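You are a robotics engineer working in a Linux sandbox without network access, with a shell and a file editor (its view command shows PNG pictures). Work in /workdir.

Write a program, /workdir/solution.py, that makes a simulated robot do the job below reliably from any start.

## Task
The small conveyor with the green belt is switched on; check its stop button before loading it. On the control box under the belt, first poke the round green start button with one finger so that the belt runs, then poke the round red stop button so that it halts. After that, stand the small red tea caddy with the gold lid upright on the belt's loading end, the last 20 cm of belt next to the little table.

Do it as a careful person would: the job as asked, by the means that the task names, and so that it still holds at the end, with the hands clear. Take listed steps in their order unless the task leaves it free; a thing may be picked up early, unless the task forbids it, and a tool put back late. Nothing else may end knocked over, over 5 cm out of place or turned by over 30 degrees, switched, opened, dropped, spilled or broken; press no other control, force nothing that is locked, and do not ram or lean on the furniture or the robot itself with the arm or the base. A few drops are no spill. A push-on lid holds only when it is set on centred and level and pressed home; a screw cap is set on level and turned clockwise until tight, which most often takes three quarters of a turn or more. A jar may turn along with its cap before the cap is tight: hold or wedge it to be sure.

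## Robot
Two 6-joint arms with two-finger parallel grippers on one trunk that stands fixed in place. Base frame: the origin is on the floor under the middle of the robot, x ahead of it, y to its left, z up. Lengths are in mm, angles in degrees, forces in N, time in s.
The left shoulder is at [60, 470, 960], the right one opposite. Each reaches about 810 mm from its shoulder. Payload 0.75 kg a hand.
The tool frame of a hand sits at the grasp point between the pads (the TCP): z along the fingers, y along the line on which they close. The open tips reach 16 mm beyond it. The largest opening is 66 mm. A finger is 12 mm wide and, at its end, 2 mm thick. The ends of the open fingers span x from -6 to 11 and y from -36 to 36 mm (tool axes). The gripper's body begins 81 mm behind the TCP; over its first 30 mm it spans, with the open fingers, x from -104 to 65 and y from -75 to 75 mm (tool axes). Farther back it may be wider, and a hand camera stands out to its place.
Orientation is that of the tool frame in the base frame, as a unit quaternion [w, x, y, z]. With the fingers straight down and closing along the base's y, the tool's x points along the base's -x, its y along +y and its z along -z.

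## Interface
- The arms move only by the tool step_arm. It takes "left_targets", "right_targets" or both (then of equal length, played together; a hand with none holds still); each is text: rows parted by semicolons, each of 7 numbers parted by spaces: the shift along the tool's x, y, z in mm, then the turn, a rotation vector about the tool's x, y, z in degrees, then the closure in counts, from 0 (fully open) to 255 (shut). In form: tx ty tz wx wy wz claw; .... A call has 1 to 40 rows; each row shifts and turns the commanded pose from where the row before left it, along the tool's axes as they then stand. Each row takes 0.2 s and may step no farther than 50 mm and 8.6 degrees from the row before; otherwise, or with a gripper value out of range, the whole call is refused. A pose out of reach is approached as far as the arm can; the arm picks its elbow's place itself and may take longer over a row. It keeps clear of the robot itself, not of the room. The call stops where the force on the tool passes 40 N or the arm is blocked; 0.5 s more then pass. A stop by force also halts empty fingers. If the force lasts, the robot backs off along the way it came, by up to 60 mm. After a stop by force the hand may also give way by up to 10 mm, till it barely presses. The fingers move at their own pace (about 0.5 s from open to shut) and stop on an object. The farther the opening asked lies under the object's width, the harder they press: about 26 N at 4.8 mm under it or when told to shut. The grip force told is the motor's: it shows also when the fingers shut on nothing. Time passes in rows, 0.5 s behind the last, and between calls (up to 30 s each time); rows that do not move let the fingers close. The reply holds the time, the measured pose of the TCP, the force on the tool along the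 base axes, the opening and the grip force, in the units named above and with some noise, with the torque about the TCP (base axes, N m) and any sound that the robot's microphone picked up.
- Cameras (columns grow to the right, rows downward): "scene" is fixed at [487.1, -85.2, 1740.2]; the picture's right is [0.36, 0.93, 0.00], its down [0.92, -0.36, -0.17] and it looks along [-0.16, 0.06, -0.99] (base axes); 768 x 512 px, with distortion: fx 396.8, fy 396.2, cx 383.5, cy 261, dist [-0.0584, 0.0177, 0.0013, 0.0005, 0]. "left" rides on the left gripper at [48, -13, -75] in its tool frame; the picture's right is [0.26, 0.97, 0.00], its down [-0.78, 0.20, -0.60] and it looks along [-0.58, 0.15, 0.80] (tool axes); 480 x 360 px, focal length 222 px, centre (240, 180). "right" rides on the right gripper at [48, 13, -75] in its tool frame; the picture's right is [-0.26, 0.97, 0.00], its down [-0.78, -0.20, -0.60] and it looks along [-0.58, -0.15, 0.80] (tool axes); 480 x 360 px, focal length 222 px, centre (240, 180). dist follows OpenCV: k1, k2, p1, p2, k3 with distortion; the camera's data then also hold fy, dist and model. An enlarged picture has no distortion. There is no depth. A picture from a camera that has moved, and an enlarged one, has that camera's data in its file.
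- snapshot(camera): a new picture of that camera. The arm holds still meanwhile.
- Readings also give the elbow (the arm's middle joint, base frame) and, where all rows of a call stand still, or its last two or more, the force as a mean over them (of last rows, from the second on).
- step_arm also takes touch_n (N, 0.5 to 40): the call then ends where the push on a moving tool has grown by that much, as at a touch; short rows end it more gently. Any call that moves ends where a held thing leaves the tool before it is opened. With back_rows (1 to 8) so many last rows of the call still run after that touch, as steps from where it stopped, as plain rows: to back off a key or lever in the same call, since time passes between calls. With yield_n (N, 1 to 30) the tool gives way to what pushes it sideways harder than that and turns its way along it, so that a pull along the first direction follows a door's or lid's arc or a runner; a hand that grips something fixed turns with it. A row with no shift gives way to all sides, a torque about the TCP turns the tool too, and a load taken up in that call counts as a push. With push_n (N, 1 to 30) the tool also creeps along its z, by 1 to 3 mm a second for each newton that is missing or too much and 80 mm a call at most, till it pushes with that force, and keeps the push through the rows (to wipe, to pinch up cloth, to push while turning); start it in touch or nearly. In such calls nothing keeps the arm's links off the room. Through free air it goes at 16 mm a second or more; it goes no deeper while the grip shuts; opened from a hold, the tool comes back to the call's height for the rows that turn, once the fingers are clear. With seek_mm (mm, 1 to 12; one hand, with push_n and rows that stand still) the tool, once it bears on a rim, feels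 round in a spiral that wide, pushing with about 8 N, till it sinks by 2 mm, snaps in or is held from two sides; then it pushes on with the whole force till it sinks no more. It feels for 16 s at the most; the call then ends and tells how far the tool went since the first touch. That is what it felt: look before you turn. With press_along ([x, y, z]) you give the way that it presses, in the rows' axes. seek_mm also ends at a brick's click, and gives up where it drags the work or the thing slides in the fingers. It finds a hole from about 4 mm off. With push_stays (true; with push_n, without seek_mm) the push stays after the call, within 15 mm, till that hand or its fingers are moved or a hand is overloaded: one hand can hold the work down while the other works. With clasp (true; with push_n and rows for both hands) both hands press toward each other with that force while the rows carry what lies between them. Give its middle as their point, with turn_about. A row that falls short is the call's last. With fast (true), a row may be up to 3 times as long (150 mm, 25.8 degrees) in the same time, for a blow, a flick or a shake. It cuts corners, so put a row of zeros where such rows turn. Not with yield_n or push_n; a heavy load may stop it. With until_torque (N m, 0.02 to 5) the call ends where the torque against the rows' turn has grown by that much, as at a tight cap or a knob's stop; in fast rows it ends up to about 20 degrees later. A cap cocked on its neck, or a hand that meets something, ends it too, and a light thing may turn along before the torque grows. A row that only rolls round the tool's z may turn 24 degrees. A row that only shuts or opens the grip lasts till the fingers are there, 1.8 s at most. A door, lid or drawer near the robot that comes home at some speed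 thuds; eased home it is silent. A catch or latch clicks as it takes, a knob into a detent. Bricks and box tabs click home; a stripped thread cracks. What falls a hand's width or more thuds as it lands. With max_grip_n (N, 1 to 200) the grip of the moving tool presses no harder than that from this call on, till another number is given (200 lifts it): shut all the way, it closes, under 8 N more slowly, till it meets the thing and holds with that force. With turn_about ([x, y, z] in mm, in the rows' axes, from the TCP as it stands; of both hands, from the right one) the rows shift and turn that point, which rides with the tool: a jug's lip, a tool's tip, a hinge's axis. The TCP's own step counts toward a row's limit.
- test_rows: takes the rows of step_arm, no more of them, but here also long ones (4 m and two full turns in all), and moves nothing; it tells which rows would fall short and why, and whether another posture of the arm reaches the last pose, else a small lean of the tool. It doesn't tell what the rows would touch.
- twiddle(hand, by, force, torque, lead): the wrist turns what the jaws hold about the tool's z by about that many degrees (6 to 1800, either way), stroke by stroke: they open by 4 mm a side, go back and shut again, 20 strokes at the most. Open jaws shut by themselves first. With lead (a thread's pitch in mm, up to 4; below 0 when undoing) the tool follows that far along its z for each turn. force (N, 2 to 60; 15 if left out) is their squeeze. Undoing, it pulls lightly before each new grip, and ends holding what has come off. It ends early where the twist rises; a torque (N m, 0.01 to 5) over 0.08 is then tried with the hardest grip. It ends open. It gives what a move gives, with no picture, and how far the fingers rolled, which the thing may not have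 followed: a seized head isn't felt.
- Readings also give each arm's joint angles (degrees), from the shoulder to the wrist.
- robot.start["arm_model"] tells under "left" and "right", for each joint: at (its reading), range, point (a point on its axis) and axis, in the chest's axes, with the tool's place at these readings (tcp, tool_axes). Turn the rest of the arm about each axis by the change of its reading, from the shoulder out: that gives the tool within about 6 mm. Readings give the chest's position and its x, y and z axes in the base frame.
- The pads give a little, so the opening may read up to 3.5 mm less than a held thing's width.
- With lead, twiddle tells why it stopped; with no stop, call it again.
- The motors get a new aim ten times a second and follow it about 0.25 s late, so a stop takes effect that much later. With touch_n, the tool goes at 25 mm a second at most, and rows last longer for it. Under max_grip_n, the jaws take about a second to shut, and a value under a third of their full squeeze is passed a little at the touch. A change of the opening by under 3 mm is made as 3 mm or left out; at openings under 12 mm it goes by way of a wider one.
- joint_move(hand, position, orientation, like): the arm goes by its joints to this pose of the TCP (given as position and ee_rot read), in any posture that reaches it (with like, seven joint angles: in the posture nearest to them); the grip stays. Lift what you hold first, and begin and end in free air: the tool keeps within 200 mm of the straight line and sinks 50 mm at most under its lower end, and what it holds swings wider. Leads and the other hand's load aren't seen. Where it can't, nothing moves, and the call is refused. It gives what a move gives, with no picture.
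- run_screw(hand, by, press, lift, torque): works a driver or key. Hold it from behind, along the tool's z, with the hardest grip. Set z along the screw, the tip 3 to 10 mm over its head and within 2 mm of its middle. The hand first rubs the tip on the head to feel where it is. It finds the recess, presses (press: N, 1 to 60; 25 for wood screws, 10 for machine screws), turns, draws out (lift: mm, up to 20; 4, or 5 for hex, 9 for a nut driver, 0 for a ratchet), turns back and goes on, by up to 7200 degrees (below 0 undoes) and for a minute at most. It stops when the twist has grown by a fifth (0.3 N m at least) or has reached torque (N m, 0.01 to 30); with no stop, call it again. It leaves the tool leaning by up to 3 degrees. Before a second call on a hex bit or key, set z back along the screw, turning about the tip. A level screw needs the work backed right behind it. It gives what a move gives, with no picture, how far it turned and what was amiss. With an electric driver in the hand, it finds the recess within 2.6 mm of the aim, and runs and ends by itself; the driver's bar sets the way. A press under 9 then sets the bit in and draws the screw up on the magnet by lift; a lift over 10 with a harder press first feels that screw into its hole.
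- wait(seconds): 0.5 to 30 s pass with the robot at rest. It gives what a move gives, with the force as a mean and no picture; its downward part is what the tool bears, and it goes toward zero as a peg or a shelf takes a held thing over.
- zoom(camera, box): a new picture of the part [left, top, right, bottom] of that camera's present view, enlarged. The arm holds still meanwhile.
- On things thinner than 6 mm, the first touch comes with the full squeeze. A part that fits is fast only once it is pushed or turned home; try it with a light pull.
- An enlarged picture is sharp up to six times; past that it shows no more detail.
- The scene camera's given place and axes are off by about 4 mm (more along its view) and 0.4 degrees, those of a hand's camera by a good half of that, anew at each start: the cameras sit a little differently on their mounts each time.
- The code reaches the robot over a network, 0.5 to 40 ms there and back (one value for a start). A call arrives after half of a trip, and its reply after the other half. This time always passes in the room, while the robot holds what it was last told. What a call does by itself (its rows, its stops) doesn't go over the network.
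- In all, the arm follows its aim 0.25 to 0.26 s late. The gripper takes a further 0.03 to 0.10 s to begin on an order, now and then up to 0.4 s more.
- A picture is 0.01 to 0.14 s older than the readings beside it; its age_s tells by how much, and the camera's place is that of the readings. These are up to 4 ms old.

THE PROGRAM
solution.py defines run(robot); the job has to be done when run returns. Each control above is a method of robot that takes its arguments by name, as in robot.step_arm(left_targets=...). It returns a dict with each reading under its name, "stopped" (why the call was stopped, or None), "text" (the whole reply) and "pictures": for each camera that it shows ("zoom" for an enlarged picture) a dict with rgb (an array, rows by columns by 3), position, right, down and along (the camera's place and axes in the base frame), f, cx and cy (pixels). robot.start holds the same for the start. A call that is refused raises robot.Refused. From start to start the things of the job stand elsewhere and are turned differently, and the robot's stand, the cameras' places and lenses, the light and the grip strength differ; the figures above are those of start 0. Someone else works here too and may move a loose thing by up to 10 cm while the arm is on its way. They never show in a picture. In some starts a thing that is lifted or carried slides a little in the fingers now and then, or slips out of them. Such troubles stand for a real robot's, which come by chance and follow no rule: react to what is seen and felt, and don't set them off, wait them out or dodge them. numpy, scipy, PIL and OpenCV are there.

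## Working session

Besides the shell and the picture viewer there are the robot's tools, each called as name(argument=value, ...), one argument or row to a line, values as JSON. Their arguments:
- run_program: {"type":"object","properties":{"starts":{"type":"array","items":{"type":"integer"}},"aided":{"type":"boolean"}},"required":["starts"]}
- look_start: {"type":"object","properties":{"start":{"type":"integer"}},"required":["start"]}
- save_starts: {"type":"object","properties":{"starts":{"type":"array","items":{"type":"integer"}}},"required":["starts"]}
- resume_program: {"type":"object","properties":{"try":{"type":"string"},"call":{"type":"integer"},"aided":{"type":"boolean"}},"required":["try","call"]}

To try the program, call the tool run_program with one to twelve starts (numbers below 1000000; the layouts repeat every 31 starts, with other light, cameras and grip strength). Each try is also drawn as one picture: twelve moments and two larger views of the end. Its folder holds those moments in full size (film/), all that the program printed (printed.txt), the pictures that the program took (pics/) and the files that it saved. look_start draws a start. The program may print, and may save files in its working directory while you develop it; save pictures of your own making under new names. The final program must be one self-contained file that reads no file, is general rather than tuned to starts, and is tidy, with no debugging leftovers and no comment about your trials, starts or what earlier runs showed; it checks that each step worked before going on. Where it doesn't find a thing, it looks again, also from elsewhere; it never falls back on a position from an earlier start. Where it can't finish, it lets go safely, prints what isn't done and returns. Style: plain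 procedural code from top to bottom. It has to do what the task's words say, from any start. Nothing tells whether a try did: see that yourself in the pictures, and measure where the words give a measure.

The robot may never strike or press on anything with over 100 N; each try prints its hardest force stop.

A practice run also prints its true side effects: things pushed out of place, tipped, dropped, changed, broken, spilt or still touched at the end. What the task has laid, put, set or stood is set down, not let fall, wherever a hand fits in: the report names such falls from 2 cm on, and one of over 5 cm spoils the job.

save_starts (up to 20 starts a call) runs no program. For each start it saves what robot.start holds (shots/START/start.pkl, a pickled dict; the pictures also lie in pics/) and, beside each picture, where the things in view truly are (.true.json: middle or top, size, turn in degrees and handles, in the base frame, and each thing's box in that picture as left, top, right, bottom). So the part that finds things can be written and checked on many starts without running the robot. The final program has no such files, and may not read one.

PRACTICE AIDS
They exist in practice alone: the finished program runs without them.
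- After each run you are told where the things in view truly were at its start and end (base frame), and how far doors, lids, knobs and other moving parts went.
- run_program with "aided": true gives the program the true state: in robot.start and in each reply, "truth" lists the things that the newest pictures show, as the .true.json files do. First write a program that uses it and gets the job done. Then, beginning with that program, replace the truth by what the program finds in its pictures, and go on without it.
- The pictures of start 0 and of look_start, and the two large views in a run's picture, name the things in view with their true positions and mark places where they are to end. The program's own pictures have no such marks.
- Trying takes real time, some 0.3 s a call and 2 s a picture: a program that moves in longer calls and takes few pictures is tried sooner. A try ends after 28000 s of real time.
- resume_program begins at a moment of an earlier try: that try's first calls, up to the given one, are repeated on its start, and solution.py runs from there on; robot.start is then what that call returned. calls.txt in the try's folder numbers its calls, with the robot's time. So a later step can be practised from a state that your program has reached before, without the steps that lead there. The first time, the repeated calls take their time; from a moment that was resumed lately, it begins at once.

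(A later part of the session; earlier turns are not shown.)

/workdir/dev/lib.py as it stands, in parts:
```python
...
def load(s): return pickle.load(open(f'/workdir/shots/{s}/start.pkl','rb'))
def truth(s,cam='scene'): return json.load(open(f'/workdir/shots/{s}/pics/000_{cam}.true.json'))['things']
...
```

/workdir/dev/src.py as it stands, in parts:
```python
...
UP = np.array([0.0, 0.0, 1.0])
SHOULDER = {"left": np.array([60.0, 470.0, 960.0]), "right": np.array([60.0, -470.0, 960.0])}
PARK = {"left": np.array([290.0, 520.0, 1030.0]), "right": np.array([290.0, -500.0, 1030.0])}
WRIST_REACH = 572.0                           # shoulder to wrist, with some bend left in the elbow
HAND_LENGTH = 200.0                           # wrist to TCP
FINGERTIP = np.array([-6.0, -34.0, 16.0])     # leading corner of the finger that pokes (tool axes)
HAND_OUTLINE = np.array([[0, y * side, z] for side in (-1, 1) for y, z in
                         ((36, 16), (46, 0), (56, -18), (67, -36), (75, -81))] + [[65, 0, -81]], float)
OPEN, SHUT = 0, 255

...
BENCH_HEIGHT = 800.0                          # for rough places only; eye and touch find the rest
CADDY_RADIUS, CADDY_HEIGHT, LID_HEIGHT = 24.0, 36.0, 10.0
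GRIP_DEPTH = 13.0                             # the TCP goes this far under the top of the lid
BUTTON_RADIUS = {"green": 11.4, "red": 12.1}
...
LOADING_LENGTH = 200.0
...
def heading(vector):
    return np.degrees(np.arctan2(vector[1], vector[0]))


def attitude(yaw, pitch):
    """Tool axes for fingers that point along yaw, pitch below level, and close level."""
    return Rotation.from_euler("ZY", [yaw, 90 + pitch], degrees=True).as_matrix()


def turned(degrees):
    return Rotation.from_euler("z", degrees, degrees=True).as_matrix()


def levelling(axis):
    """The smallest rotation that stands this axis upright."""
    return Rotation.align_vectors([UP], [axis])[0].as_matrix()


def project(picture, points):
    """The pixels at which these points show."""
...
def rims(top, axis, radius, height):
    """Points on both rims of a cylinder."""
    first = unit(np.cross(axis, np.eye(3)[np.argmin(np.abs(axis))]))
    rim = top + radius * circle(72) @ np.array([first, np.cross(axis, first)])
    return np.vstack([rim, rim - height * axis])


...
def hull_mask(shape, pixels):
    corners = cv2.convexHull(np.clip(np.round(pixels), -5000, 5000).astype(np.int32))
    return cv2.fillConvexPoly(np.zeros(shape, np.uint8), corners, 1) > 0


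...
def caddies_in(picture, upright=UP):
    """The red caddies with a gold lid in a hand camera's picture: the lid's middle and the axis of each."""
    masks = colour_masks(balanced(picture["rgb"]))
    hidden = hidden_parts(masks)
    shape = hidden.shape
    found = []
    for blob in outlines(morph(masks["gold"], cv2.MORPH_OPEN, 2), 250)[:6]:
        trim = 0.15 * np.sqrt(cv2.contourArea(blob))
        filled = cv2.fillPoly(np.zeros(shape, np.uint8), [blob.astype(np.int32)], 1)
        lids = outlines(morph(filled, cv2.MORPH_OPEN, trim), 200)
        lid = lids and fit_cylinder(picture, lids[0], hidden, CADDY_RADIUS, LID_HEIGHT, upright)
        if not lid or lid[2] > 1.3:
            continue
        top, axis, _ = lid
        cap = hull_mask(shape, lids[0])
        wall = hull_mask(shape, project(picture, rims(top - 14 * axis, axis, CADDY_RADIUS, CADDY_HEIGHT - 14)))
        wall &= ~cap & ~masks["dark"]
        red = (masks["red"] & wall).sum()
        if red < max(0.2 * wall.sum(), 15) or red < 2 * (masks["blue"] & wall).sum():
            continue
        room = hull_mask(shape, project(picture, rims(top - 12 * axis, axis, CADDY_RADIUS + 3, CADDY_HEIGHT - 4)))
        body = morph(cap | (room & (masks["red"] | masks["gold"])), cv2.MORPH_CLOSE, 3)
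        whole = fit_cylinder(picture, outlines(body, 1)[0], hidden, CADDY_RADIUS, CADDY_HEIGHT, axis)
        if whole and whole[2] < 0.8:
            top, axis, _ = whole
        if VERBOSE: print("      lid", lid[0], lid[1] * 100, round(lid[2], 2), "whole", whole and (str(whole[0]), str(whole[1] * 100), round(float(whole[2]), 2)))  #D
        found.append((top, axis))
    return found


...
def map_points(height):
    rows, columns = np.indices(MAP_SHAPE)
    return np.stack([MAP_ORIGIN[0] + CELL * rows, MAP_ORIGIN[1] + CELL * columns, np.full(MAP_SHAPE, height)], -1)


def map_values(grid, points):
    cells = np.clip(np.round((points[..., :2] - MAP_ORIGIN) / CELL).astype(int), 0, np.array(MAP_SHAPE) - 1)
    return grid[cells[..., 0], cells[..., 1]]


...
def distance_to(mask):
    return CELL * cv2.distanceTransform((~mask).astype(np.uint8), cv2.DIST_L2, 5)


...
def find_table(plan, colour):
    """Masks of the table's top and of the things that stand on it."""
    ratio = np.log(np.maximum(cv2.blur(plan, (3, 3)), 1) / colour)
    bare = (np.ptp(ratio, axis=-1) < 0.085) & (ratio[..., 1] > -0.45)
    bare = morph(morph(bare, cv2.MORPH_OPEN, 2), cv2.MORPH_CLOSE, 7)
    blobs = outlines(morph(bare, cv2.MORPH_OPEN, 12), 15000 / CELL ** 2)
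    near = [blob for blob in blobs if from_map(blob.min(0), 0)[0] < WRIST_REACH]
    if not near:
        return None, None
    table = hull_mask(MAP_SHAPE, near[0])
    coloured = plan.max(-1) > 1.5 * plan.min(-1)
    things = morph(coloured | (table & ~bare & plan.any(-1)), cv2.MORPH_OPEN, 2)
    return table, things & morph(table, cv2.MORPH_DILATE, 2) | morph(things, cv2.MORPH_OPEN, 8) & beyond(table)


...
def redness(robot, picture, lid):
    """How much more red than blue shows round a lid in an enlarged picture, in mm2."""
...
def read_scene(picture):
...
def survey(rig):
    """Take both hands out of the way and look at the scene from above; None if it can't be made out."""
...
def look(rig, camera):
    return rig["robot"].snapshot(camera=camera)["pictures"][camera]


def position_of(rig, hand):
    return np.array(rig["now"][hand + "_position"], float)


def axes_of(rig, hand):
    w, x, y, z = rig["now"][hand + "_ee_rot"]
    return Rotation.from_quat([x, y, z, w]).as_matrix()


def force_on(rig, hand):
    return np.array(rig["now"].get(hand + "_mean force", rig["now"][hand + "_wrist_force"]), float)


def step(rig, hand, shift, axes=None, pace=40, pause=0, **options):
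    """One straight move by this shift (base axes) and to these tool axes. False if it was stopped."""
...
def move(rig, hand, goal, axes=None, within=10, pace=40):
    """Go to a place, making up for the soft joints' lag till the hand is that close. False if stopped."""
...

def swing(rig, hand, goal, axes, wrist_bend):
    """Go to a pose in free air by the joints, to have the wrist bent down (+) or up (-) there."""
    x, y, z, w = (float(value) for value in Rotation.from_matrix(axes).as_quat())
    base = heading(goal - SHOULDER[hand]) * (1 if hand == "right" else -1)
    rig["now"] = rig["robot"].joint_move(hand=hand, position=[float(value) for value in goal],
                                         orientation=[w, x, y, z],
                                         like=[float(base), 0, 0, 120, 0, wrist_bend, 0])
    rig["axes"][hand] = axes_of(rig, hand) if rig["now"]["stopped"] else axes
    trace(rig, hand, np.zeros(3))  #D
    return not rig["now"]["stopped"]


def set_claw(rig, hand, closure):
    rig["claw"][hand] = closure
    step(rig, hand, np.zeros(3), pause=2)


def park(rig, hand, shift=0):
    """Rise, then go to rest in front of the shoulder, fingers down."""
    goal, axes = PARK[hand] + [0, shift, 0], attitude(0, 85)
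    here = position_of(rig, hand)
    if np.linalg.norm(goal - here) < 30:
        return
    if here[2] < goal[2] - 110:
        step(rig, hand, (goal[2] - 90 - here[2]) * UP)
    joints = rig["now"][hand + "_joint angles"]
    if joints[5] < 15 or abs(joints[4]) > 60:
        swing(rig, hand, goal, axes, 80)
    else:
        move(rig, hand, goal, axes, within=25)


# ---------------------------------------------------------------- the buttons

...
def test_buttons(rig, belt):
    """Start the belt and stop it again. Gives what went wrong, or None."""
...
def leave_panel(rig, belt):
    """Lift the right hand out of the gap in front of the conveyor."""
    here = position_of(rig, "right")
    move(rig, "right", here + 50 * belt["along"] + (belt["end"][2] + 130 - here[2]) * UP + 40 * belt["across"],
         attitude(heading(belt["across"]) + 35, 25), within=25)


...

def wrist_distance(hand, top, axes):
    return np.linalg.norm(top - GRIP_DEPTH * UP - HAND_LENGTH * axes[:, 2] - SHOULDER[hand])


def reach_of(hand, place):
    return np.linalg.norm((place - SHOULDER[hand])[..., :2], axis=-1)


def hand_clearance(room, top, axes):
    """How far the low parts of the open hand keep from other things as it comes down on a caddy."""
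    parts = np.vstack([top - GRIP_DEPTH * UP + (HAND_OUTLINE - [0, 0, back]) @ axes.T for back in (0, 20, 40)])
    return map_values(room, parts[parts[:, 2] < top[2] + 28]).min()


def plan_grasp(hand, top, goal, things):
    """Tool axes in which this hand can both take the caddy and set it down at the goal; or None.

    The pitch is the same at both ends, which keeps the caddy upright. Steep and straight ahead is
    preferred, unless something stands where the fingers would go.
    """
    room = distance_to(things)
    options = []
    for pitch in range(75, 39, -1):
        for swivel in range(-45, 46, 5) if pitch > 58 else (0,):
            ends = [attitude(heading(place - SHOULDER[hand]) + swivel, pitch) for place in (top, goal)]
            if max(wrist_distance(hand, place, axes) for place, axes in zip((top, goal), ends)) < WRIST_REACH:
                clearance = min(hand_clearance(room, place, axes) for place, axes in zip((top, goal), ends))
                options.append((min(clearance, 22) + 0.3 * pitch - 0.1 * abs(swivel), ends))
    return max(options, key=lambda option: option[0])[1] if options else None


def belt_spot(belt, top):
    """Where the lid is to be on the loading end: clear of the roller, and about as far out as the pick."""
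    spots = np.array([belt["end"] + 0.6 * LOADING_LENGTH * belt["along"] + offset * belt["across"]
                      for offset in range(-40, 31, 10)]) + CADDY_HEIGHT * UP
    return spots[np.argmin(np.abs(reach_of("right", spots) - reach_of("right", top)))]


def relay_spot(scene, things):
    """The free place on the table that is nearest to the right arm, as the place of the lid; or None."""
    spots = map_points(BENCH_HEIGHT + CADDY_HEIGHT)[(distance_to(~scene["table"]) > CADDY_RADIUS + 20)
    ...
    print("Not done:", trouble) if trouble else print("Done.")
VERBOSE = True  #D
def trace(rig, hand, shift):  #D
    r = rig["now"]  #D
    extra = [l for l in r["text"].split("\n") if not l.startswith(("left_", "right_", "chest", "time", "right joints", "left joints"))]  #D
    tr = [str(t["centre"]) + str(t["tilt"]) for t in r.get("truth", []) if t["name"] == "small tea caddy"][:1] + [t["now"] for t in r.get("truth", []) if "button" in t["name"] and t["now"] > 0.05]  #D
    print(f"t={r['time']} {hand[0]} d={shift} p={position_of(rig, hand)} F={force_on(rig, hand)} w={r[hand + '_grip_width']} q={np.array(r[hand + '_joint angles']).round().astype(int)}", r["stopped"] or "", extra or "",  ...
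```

View /tmp/a.png

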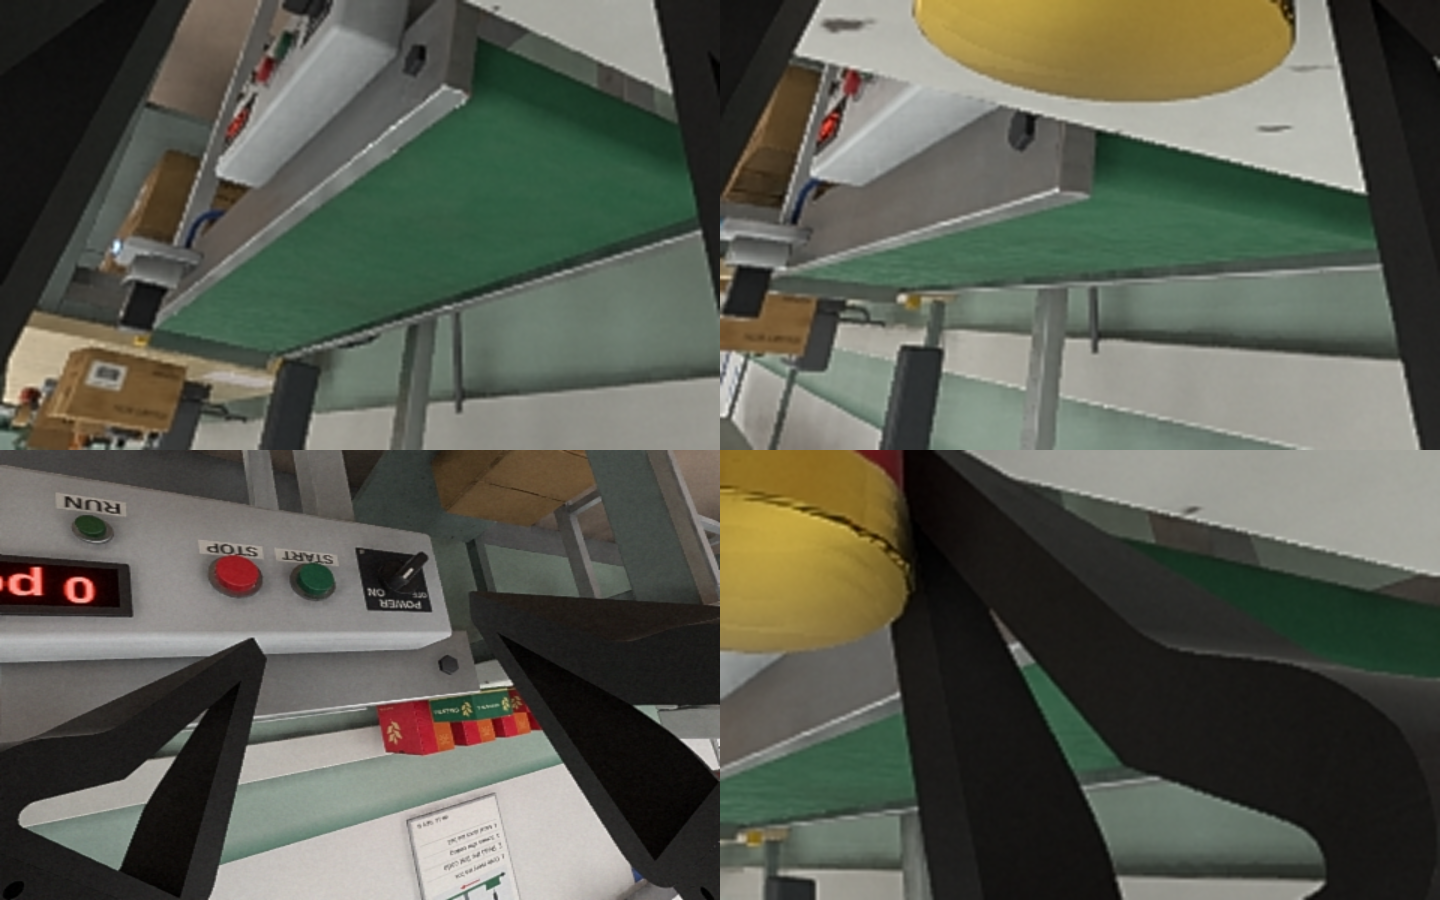

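```bash
cd /workdir && cp dev/src.py dev/src_v1.py && python3 - <<'E'
s=open('dev/src.py').read()

s=s.replace('''WRIST_REACH = 572.0                           # shoulder to wrist, with some bend left in the elbow
''','''EASY_REACH, FULL_REACH = 538.0, 585.0         # shoulder to wrist; a straighter elbow reads large forces
''')
s=s.replace('''((36, 16), (46, 0), (56, -18), (67, -36), (75, -81))] + [[65, 0, -81]], float)''',
'''((36, 16), (46, 0), (56, -18), (67, -36), (75, -81))]
                        + [[65, y, -81] for y in (-25, 0, 25)], float)''')
s=s.replace("GRIP_DEPTH = 13.0 ","GRIP_DEPTH = 10.0 ")
s=s.replace("[0] < WRIST_REACH]","[0] < FULL_REACH]")

a=s.index('        room = hull_mask(shape, project(picture, rims(top - 12')
b=s.index('        found.append((top, axis))')
s=s[:a]+'        if VERBOSE: print("      lid", lid[0], lid[1] * 100, round(lid[2], 2), "red", red, wall.sum())  #D\n'+s[b:]
s=s.replace("if not lid or lid[2] > 1.3:","if not lid or lid[2] > 0.8:")

a=s.index('def swing(');b=s.index('def set_claw(')
s=s[:a]+'''def rise(rig, hand, height):
    """Go straight up to this height."""
    for _ in range(5):
        short = height - position_of(rig, hand)[2]
        if short < 4:
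            break
        step(rig, hand, short * UP, pace=max(12, min(short / 3, 40)))


def swing(rig, hand, goal, axes, wrist_bend):
    """Go to a pose in free air by the joints, to have the wrist bent down (+) or up (-) there."""
    x, y, z, w = (float(value) for value in Rotation.from_matrix(axes).as_quat())
    base = heading(goal - SHOULDER[hand]) * (1 if hand == "right" else -1)
    try:
        rig["now"] = rig["robot"].joint_move(hand=hand, position=[float(value) for value in goal],
                                             orientation=[w, x, y, z],
                                             like=[float(base), 0, 0, 120, 0, wrist_bend, 0])
    except rig["robot"].Refused as error:
        if VERBOSE: print("REFUSED", error)  #D
        return False
    rig["axes"][hand] = axes_of(rig, hand) if rig["now"]["stopped"] else axes
    trace(rig, hand, np.zeros(3))  #D
    return not rig["now"]["stopped"]


'''+s[b:]

a=s.index('    if here[2] < goal[2] - 110:');b=s.index('# ---------------------------------------------------------------- the buttons')
s=s[:a]+'''    rise(rig, hand, goal[2] - 100)
    joints = rig["now"][hand + "_joint angles"]
    twisted = joints[5] < 15 or abs(joints[4]) > 60
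    if not (twisted and swing(rig, hand, goal, axes, 80)):
        move(rig, hand, goal, axes, within=25)


'''+s[b:]

a=s.index('def wrist_distance(');b=s.index('VERBOSE = True')
s=s[:a]+'''def wrist_distance(hand, top, axes):
    return np.linalg.norm(top - GRIP_DEPTH * UP - HAND_LENGTH * axes[:, 2] - SHOULDER[hand])


def reach_of(hand, place):
    return np.linalg.norm((place - SHOULDER[hand])[..., :2], axis=-1)


def hand_clearance(room, top, axes):
    """How far the low parts of the open hand keep from other things as it comes down on a caddy."""
    parts = np.vstack([top - GRIP_DEPTH * UP + (HAND_OUTLINE - [0, 0, back]) @ axes.T for back in (0, 20, 40)])
    return map_values(room, parts[parts[:, 2] < top[2] + 28]).min()


def plan_grasp(hand, top, goal, room):
    """Tool axes in which this hand can both take the caddy and set it down at the goal; or None.

    The pitch is the same at both ends, which keeps the caddy upright. Steep, straight ahead and
    with a bent elbow is preferred, unless something stands where the fingers would go.
    """
    options = []
    for pitch in range(76, 39, -2):
        for swivel in range(-45, 46, 5) if pitch > 56 else range(-10, 11, 5):
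            ends = [attitude(heading(place - SHOULDER[hand]) + swivel, pitch) for place in (top, goal)]
            stretch = max(wrist_distance(hand, place, axes) for place, axes in zip((top, goal), ends))
            if stretch < FULL_REACH:
                clearance = min(hand_clearance(room, place, axes) for place, axes in zip((top, goal), ends))
                score = min(clearance, 22) + 0.3 * pitch - 0.1 * abs(swivel) - 0.4 * max(stretch - EASY_REACH, 0)
                options.append((score, ends))
    return max(options, key=lambda option: option[0])[1] if options else None


def belt_spot(belt, top):
    """Where the lid is to be on the loading end: clear of the roller, and about as far out as the pick."""
    spots = np.array([belt["end"] + 0.6 * LOADING_LENGTH * belt["along"] + offset * belt["across"]
                      for offset in range(-40, 11, 10)]) + CADDY_HEIGHT * UP
    return spots[np.argmin(np.abs(reach_of("right", spots) - reach_of("right", top)))]


def relay_spot(table, room):
    """The free place on the table that is nearest to the right arm, as the place of the lid; or None."""
    free = (distance_to(~table) > CADDY_RADIUS + 20) & (room > CADDY_RADIUS + 35)
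    spots = map_points(BENCH_HEIGHT + CADDY_HEIGHT)[free]
    return spots[np.argmin(reach_of("right", spots))] if len(spots) else None


def plan_transfer(scene, top):
    """The next move of the caddy: onto the belt if the right hand can get it, else to that hand's side."""
    camera = scene["picture"]["position"]
    image = camera + (top - camera) * (camera[2] - BENCH_HEIGHT) / (camera[2] - top[2])
    own = [np.linalg.norm(map_points(place[2]) - place, axis=-1) < CADDY_RADIUS + 14 for place in (top, image)]
    room = distance_to(scene["things"] & ~own[0] & ~own[1])
    relay = relay_spot(scene["table"], room)
    if relay is None or reach_of("right", top) < max(reach_of("right", relay) + 25, EASY_REACH + 150):
        hand, goal, lift = "right", belt_spot(scene["belt"], top), 40
    else:
        hand, goal, lift = "left", relay, 25
    ends = plan_grasp(hand, top, goal, room)
    if not ends:
        return None
    clearances = map_values(room, np.linspace(top, goal, 40))
    if clearances.min() < min(clearances[0] - 4, CADDY_RADIUS + 35):
        lift = CADDY_HEIGHT + 16
    return {"hand": hand, "axes": ends[0], "shift": goal - top, "lift": lift,
            "swivel": heading(ends[1][:, 2]) - heading(ends[0][:, 2])}


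def on_loading_end(belt, top):
    offset = top - belt["end"]
    return (0.4 * LOADING_LENGTH < offset @ belt["along"] < LOADING_LENGTH - CADDY_RADIUS - 6
            and abs(offset @ belt["across"]) < belt["width"] / 2 - CADDY_RADIUS - 15)


def sight_caddy(rig, hand, expected, upright=None):
    """The red caddy nearest to where it is expected, in this hand's camera; or None.

    Its axis tells how the hand leans from its readings, and its lid's place is corrected for that.
    An upright that is known from before is used in its stead.
    """
    here = position_of(rig, hand)
    found = []
    for top, axis in caddies_in(look(rig, hand), UP if upright is None else upright):
        axis = axis if upright is None else upright
        top = here + levelling(axis) @ (top - here)
        if axis[2] > 0.96 and abs(top[2] - expected[2]) < 60:
            found.append((top, axis))
    return min(found, key=lambda caddy: np.linalg.norm(caddy[0] - expected)) if found else None


def hover(rig, hand, top, axes, distance=130):
    """Hold the open hand at a distance from a place, pointing at it; gives the red caddy if it shows."""
    for back, aside in ((distance, 0), (distance + 20, 35)):
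        goal = top - GRIP_DEPTH * UP - back * axes[:, 2] + aside * axes[:, 1]
        if position_of(rig, hand)[2] > goal[2] + 50:
            step(rig, hand, goal + 40 * UP - position_of(rig, hand), axes)
        move(rig, hand, goal, axes, within=12)
        caddy = sight_caddy(rig, hand, top)
        if caddy:
            return caddy
    return None


def locate_caddy(rig, scene):
    """The middle of the red caddy's lid: from above, or else with the hands' cameras. None if not found."""
    scores = [redness(rig["robot"], scene["picture"], lid) for lid in scene["lids"]]
    if VERBOSE: print("lids", scene["lids"], np.array(scores))  #D
    if scores and max(scores) > -30:
        return scene["lids"][int(np.argmax(scores))]
    middle = map_points(BENCH_HEIGHT + CADDY_HEIGHT)[scene["table"]].mean(0)
    places = [("left", middle + offset * scene["belt"]["along"]) for offset in (180, 0, -150)]
    for hand, place in places + [("right", belt_spot(scene["belt"], middle))]:
        caddy = hover(rig, hand, place, attitude(heading(place - SHOULDER[hand]), 64), 200)
        park(rig, hand)
        if caddy:
            return np.array([*caddy[0][:2], middle[2]])
    return None


def close_in(rig, hand, caddy, axes):
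    """Bring the open fingers round the caddy, looking again on the way. False if it has got away.

    All steps go the same way, so that the joints' play is taken up early and stays so.
    """
    top, axis = caddy
    for back in (104, 82, 62, 44, 28, 14, 0):
        if back > 70:
            trimmed = axes @ (levelling(axis) @ axes_of(rig, hand)).T @ rig["axes"][hand]
        for _ in range(4 if back else 2):
            offset = GRIP_DEPTH * UP + back * axes[:, 2]
            step(rig, hand, top - offset - position_of(rig, hand), trimmed, pace=12)
            seen = sight_caddy(rig, hand, top, None if back > 70 else axis) if back > 40 else (top, axis)
            if not seen or np.linalg.norm(seen[0] - top) > 22:
                return False
            top, axis = seen
            miss = np.linalg.norm((top - offset - position_of(rig, hand)) @ axes * [1, 2, 1])
            if VERBOSE: print("   stage", back, "top", top, "miss", (top - offset - position_of(rig, hand)) @ axes, "axis", axis * 100)  #D
            if miss < 6 + 0.12 * back:
                break
        if miss > 13 + 0.2 * back:
            return False
    return True


def holding(rig, hand):
    return abs(rig["now"][hand + "_grip_width"] - 2 * CADDY_RADIUS) < 7


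def carry(rig, hand, goal, axes):
    """Take the held caddy level across to a place, in short legs. False if it is lost or held up."""
    start, first = position_of(rig, hand), rig["axes"][hand]
    turn = Rotation.from_matrix(axes @ first.T).as_rotvec()
    legs = int(np.linalg.norm(goal - start) / 80) + 1
    for part in np.arange(1, legs + 1) / legs:
        place = start + part * (goal - start)
        for _ in range(3):
            step(rig, hand, place - position_of(rig, hand), Rotation.from_rotvec(part * turn).as_matrix() @ first, 25)
            if not holding(rig, hand):
                return False
            if np.linalg.norm((place - position_of(rig, hand))[:2]) < (20 if part < 1 else 8):
                break
    return np.linalg.norm((goal - position_of(rig, hand))[:2]) < 20


def set_down(rig, hand, level):
    """Lower the caddy till a surface bears it, which is expected with the TCP at this level."""
    start = position_of(rig, hand)[2]
    free, pressed = np.inf, 0
    for _ in range(45):
        before = position_of(rig, hand)[2]
        if not holding(rig, hand) or before < level - 28:
            break
        size = 8 if before > level + 22 else 3
        step(rig, hand, -size * UP, pause=2)
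        height, bearing = position_of(rig, hand)[2], force_on(rig, hand)[2]
        if VERBOSE: print("   over", round(height - level, 1), "bearing", bearing, "free", free)  #D
        if before - height > 0.7 * size and height < start - 8:
            free, pressed = bearing, 0
        else:
            pressed += size - (before - height)
        if bearing > min(free + 6, 24) and height < level + 30:
            step(rig, hand, min(pressed, 12) * UP)
            return True
    return False


def transfer(rig, plan):
    """Grip the caddy that is between the fingers and stand it where planned, or else back where it was."""
    hand = plan["hand"]
    set_claw(rig, hand, SHUT)
    origin, axes = position_of(rig, hand), rig["axes"][hand]
    for shift, swivel in ((plan["shift"], plan["swivel"]), (np.zeros(3), 0)):
        if not holding(rig, hand):
            break
        rise(rig, hand, origin[2] + plan["lift"])
        if VERBOSE: look(rig, hand)  #D
        arrived = carry(rig, hand, origin + shift + plan["lift"] * UP, turned(swivel) @ axes)
        if VERBOSE: look(rig, hand)  #D
        if arrived and set_down(rig, hand, origin[2]):
            break
    set_claw(rig, hand, OPEN)


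def load_caddy(rig):
    """Stand the red caddy on the loading end. Gives what went wrong, or None."""
    doubted = np.zeros(3)
    for rounds_left in range(9, -1, -1):
        scene = survey(rig)
        if not scene:
            return "the belt and the table can't be made out"
        top = locate_caddy(rig, scene)
        if top is None:
            return "the red caddy was not found standing on the table or the belt"
        if VERBOSE: print("caddy at", top, "from end", (top - scene["belt"]["end"]) @ scene["belt"]["along"], (top - scene["belt"]["end"]) @ scene["belt"]["across"])  #D
        if on_loading_end(scene["belt"], top):
            return None
        plan = rounds_left and plan_transfer(scene, top)
        if not plan:
            break
        if VERBOSE: print("plan", plan["hand"], top, "to", top + plan["shift"], "lift", plan["lift"], "swivel", round(heading(plan["axes"][:, 2]) - heading(top - SHOULDER[plan["hand"]])), "pitch", round(np.degrees(np.arcsin(-plan["axes"][2, 2]))), "wrist", round(wrist_distance(plan["hand"], top, plan["axes"])))  #D
        caddy = hover(rig, plan["hand"], top, plan["axes"])
        if not caddy:
            continue
        if VERBOSE: print("HOVER off", caddy[0] - top)  #D
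        if np.linalg.norm((caddy[0] - top)[:2]) > 30 and np.linalg.norm(top - doubted) > 6:
            doubted = top
        elif close_in(rig, plan["hand"], caddy, plan["axes"]):
            if VERBOSE: print("GRASP", plan["hand"], "tcp-scene", position_of(rig, plan["hand"]) - top + GRIP_DEPTH * UP)  #D
            transfer(rig, plan)
    return "the caddy could not be stood on the loading end"


def run(robot):
    rig = {"robot": robot, "now": robot.start, "claw": {"left": OPEN, "right": OPEN}}
    rig["axes"] = {hand: axes_of(rig, hand) for hand in SHOULDER}
    scene = survey(rig)
    if not scene:
        print("Not done: the belt was not found, so the buttons are not checked and the caddy is not loaded.")
        return
    trouble = test_buttons(rig, scene["belt"])
    leave_panel(rig, scene["belt"])
    if trouble:
        park(rig, "right")
        print(f"Not done: {trouble}, so the caddy is not loaded.")
        return
    trouble = load_caddy(rig)
    if trouble:
        print(f"Not done: the buttons are checked, but {trouble}.")
    else:
        print("Done: the belt ran and stopped, and the red caddy stands on its loading end.")
'''+s[b:]
open('dev/src.py','w').write(s)
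E
cat dev/t_scene.py | head -40; cat dev/lib.py
```

```text
import sys,time; sys.path.insert(0,'/workdir/dev')
from lib import load,truth; from src import *
ims=[]
for s in range(100):
    p=load(s)['pictures']['scene']; t0=time.time(); S=read_scene(p); dt=time.time()-t0
    T=truth(s); f=np.array([t for t in T if 'infeed' in t['name']][0]['top']); c=np.array([t for t in T if 'caddy' in t['name']][0]['centre'])
    if S is None: print(s,'NONE'); continue
    b=S['belt']
    print(s,b['end']-f,round(heading(b['across']),1),round(b['width']),[str((l-c)[:2]) for l in S["lids"]],round(dt,2))
    im=np.clip(plan_view(p,balanced(p['rgb']),800),0,255).astype(np.uint8)
    for m,col in((S['table'],(0,255,255)),(S['things'],(255,0,255))):
        cv2.drawContours(im,cv2.findContours(m.astype(np.uint8),cv2.RETR_LIST,cv2.CHAIN_APPROX_NONE)[0],-1,col,2)
    im=cv2.resize(im[::-1,:299:-1][20:],None,fx=.48,fy=.48,interpolation=cv2.INTER_AREA); cv2.putText(im,str(s),(200,15),0,.5,(255,255,0)); ims.append(im)
cv2.imwrite('dev/s.png',np.vstack([np.hstack(ims[i:i+8]) for i in range(40,96,8)])[...,::-1])
import pickle,json,numpy as np,cv2
def load(s): return pickle.load(open(f'/workdir/shots/{s}/start.pkl','rb'))
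def truth(s,cam='scene'): return json.load(open(f'/workdir/shots/{s}/pics/000_{cam}.true.json'))['things']
def project(pic,P):
    P=np.asarray(P,float)-np.asarray(pic['position'])
    z=P@np.asarray(pic['along']); x=P@np.asarray(pic['right'])/z; y=P@np.asarray(pic['down'])/z
    if 'dist' in pic:
        k1,k2,p1,p2,k3=pic['dist']; r=x*x+y*y; g=1+k1*r+k2*r*r+k3*r**3
        x,y=x*g+2*p1*x*y+p2*(r+2*x*x), y*g+p1*(r+2*y*y)+2*p2*x*y
    return np.stack([pic['cx']+pic['f']*x,pic['cy']+pic.get('fy',pic['f'])*y],-1)
def ortho(pic,z,x0=-200,x1=1000,y0=-700,y1=700,s=1.0):
    X,Y=np.meshgrid(np.arange(x1,x0,-s),np.arange(y1,y0,-s),indexing='ij')
    uv=project(pic,np.stack([X,Y,0*X+z],-1)).astype(np.float32)
    return cv2.remap(pic['rgb'],uv[...,0],uv[...,1],cv2.INTER_CUBIC)
def pic(path):
    d=json.load(open(path[:-4]+'.json')); d={k:(np.array(v) if isinstance(v,list) else v) for k,v in d.items()}
    d['rgb']=cv2.imread(path)[...,::-1].copy(); return d
```

```bash
cd /workdir && cat > dev/t_plan.py <<'E'
import sys,time; sys.path.insert(0,'/workdir/dev')
from lib import load,truth; from src import *
for s in range(31):
    for k in (s,s+31,s+62):
        p=load(k)['pictures']['scene']; S=read_scene(p)
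        c=np.array([t for t in truth(k) if 'caddy' in t['name']][0]['centre'])
        l=[l for l in S['lids'] if np.linalg.norm((l-c)[:2])<25]
        if l: break
    else: print(s,'hidden'); continue
    top=l[0]; out=f"{s:2d} {top[:2]}"
    t0=time.time()
    for i in range(2):
        P=plan_transfer(S,top)
        if not P: out+=' NONE'; break
        cam=p['position']; im=cam+(top-cam)*(cam[2]-800)/(cam[2]-836)
        S['things']=S['things']&(np.linalg.norm(map_points(836)-top,axis=-1)>38)&(np.linalg.norm(map_points(800)-im,axis=-1)>38)
        room=distance_to(S['things'])
        A=P['axes']; h=P['hand']; B=turned(P['swivel'])@A
        out+=f" | {h} pitch {np.degrees(np.arcsin(-A[2,2])):.0f} sw {heading(A[:,2])-heading(top-SHOULDER[h]):.0f} d {wrist_distance(h,top,A):.0f}/{wrist_distance(h,top+P['shift'],B):.0f} clr {hand_clearance(room,top,A):.0f} lift {P['lift']:.0f} to {(top+P['shift'])[:2]}"
        top=top+P['shift']
        if h=='right': break
    print(out, round(time.time()-t0,1))
E
python3 dev/t_plan.py
```

```text
 0 [374.6 241.8] | left pitch 76 sw 25 d 351/390 clr 23 lift 52 to [388. 194.] NONE 0.1
 1 [341.6 185.8] | right pitch 40 sw 0 d 560/535 clr 138 lift 40 to [631.7 -87.7] 0.1
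 2 [393.5 122.2] | right pitch 44 sw 0 d 536/514 clr 200 lift 40 to [ 630. -142.] 0.1
 3 [571.2 251.5] | left pitch 76 sw 15 d 513/476 clr 49 lift 25 to [418.  94.] | right pitch 50 sw -5 d 540/538 clr 23 lift 40 to [ 640.8 -144. ] 0.2
 4 [416.  198.7] NONE 0.0
 5 [508.2 222. ] | left pitch 76 sw 0 d 468/484 clr 57 lift 25 to [476. 144.] NONE 0.1
 6 [385.5  93.7] | right pitch 54 sw 0 d 534/533 clr 203 lift 40 to [ 625. -148.] 0.1
 7 [564. 166.] | left pitch 74 sw 15 d 539/476 clr 32 lift 25 to [460. 130.] | right pitch 40 sw 0 d 568/508 clr 0 lift 52 to [ 636.1 -146.4] 0.2
 8 [561.2 243.3] | left pitch 76 sw 0 d 505/423 clr 36 lift 25 to [334.  92.] | right pitch 62 sw 0 d 533/537 clr 253 lift 40 to [ 599. -146.] 0.2
 9 [484. 351.] | left pitch 76 sw -0 d 397/426 clr 29 lift 25 to [342.  94.] | right pitch 62 sw 0 d 538/535 clr 255 lift 40 to [ 596. -144.] 0.2
10 [390.1 114. ] | right pitch 48 sw 0 d 537/525 clr 204 lift 40 to [ 629.  -137.4] 0.1
11 [392.8 241.3] | left pitch 76 sw -0 d 360/421 clr 244 lift 25 to [388. 140.] | right pitch 40 sw 0 d 539/542 clr 257 lift 40 to [646.5 -96.2] 0.2
12 [476.8 209.6] | left pitch 76 sw -0 d 447/349 clr 125 lift 25 to [342. 198.] | right pitch 40 sw -0 d 572/571 clr 263 lift 40 to [642.8 -39.8] 0.2
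13 [532.8 103.4] | left pitch 70 sw 15 d 535/431 clr 75 lift 25 to [384.  98.] | right pitch 54 sw -10 d 539/538 clr 24 lift 40 to [ 622. -138.] 0.2
14 [427.7 268.8] | left pitch 76 sw 10 d 376/472 clr 34 lift 25 to [420. 100.] | right pitch 46 sw -10 d 538/526 clr 16 lift 40 to [ 631.  -135.4] 0.2
15 [366.2 169. ] | right pitch 40 sw 10 d 558/558 clr 20 lift 52 to [662.1 -97.8] 0.1
16 [391.8 223.4] NONE 0.0
17 [575.3 392.5] | left pitch 76 sw 0 d 476/472 clr 68 lift 25 to [458. 140.] | right pitch 40 sw 0 d 575/576 clr 0 lift 40 to [685.7 -95.6] 0.2
18 [444.2 228.4] | left pitch 76 sw 10 d 411/450 clr 23 lift 25 to [382.  96.] | right pitch 54 sw -10 d 537/534 clr 21 lift 40 to [ 621. -144.] 0.2
19 [369.6 258. ] | left pitch 76 sw 0 d 332/420 clr 285 lift 25 to [388. 142.] | right pitch 40 sw 0 d 541/541 clr 256 lift 40 to [641. -90.] 0.2
20 [628.3 157.7] | left pitch 56 sw 0 d 538/317 clr 53 lift 52 to [404. 216.] NONE 0.1
21 [377.2 323.1] | left pitch 76 sw 5 d 307/383 clr 22 lift 25 to [328. 138.] | right pitch 50 sw 0 d 536/533 clr 254 lift 40 to [606.  -97.6] 0.2
22 [549.  258.4] | left pitch 76 sw -30 d 495/427 clr 24 lift 25 to [386. 140.] | right pitch 40 sw 0 d 538/538 clr 222 lift 40 to [639. -92.] 0.2
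23 [440. 270.] | left pitch 76 sw 20 d 389/419 clr 60 lift 25 to [410. 172.] | right pitch 40 sw 0 d 578/520 clr 0 lift 52 to [ 625. -104.] 0.2
24 [412.4 132. ] | left pitch 76 sw -0 d 444/417 clr 52 lift 25 to [340. 104.] | right pitch 58 sw 0 d 534/532 clr 155 lift 40 to [ 607.2 -143.8] 0.2
25 [374.4 350.3] | left pitch 76 sw 0 d 294/524 clr 26 lift 52 to [548. 178.] NONE 0.2
26 [449.3 244.7] | left pitch 76 sw 0 d 406/411 clr 140 lift 25 to [380. 146.] | right pitch 40 sw 0 d 541/544 clr 259 lift 40 to [647. -94.] 0.2
27 [408.7  87.5] | right pitch 58 sw -20 d 560/559 clr 23 lift 40 to [ 632. -148.] 0.1
28 [407.4 190.1] | left pitch 76 sw 0 d 402/424 clr 42 lift 25 to [382. 130.] | right pitch 44 sw 0 d 537/533 clr 114 lift 40 to [ 627.5 -100.5] 0.2
29 [443.1 343.4] | left pitch 76 sw 10 d 361/456 clr 28 lift 25 to [472. 188.] NONE 0.1
30 [415.3 119.9] | left pitch 76 sw 0 d 454/441 clr 33 lift 25 to [366.  94.] | right pitch 58 sw 0 d 537/539 clr 128 lift 40 to [ 615. -144.] 0.2
```

```bash
cd /workdir && cp dev/src.py solution.py
```

```text
(no output)
```

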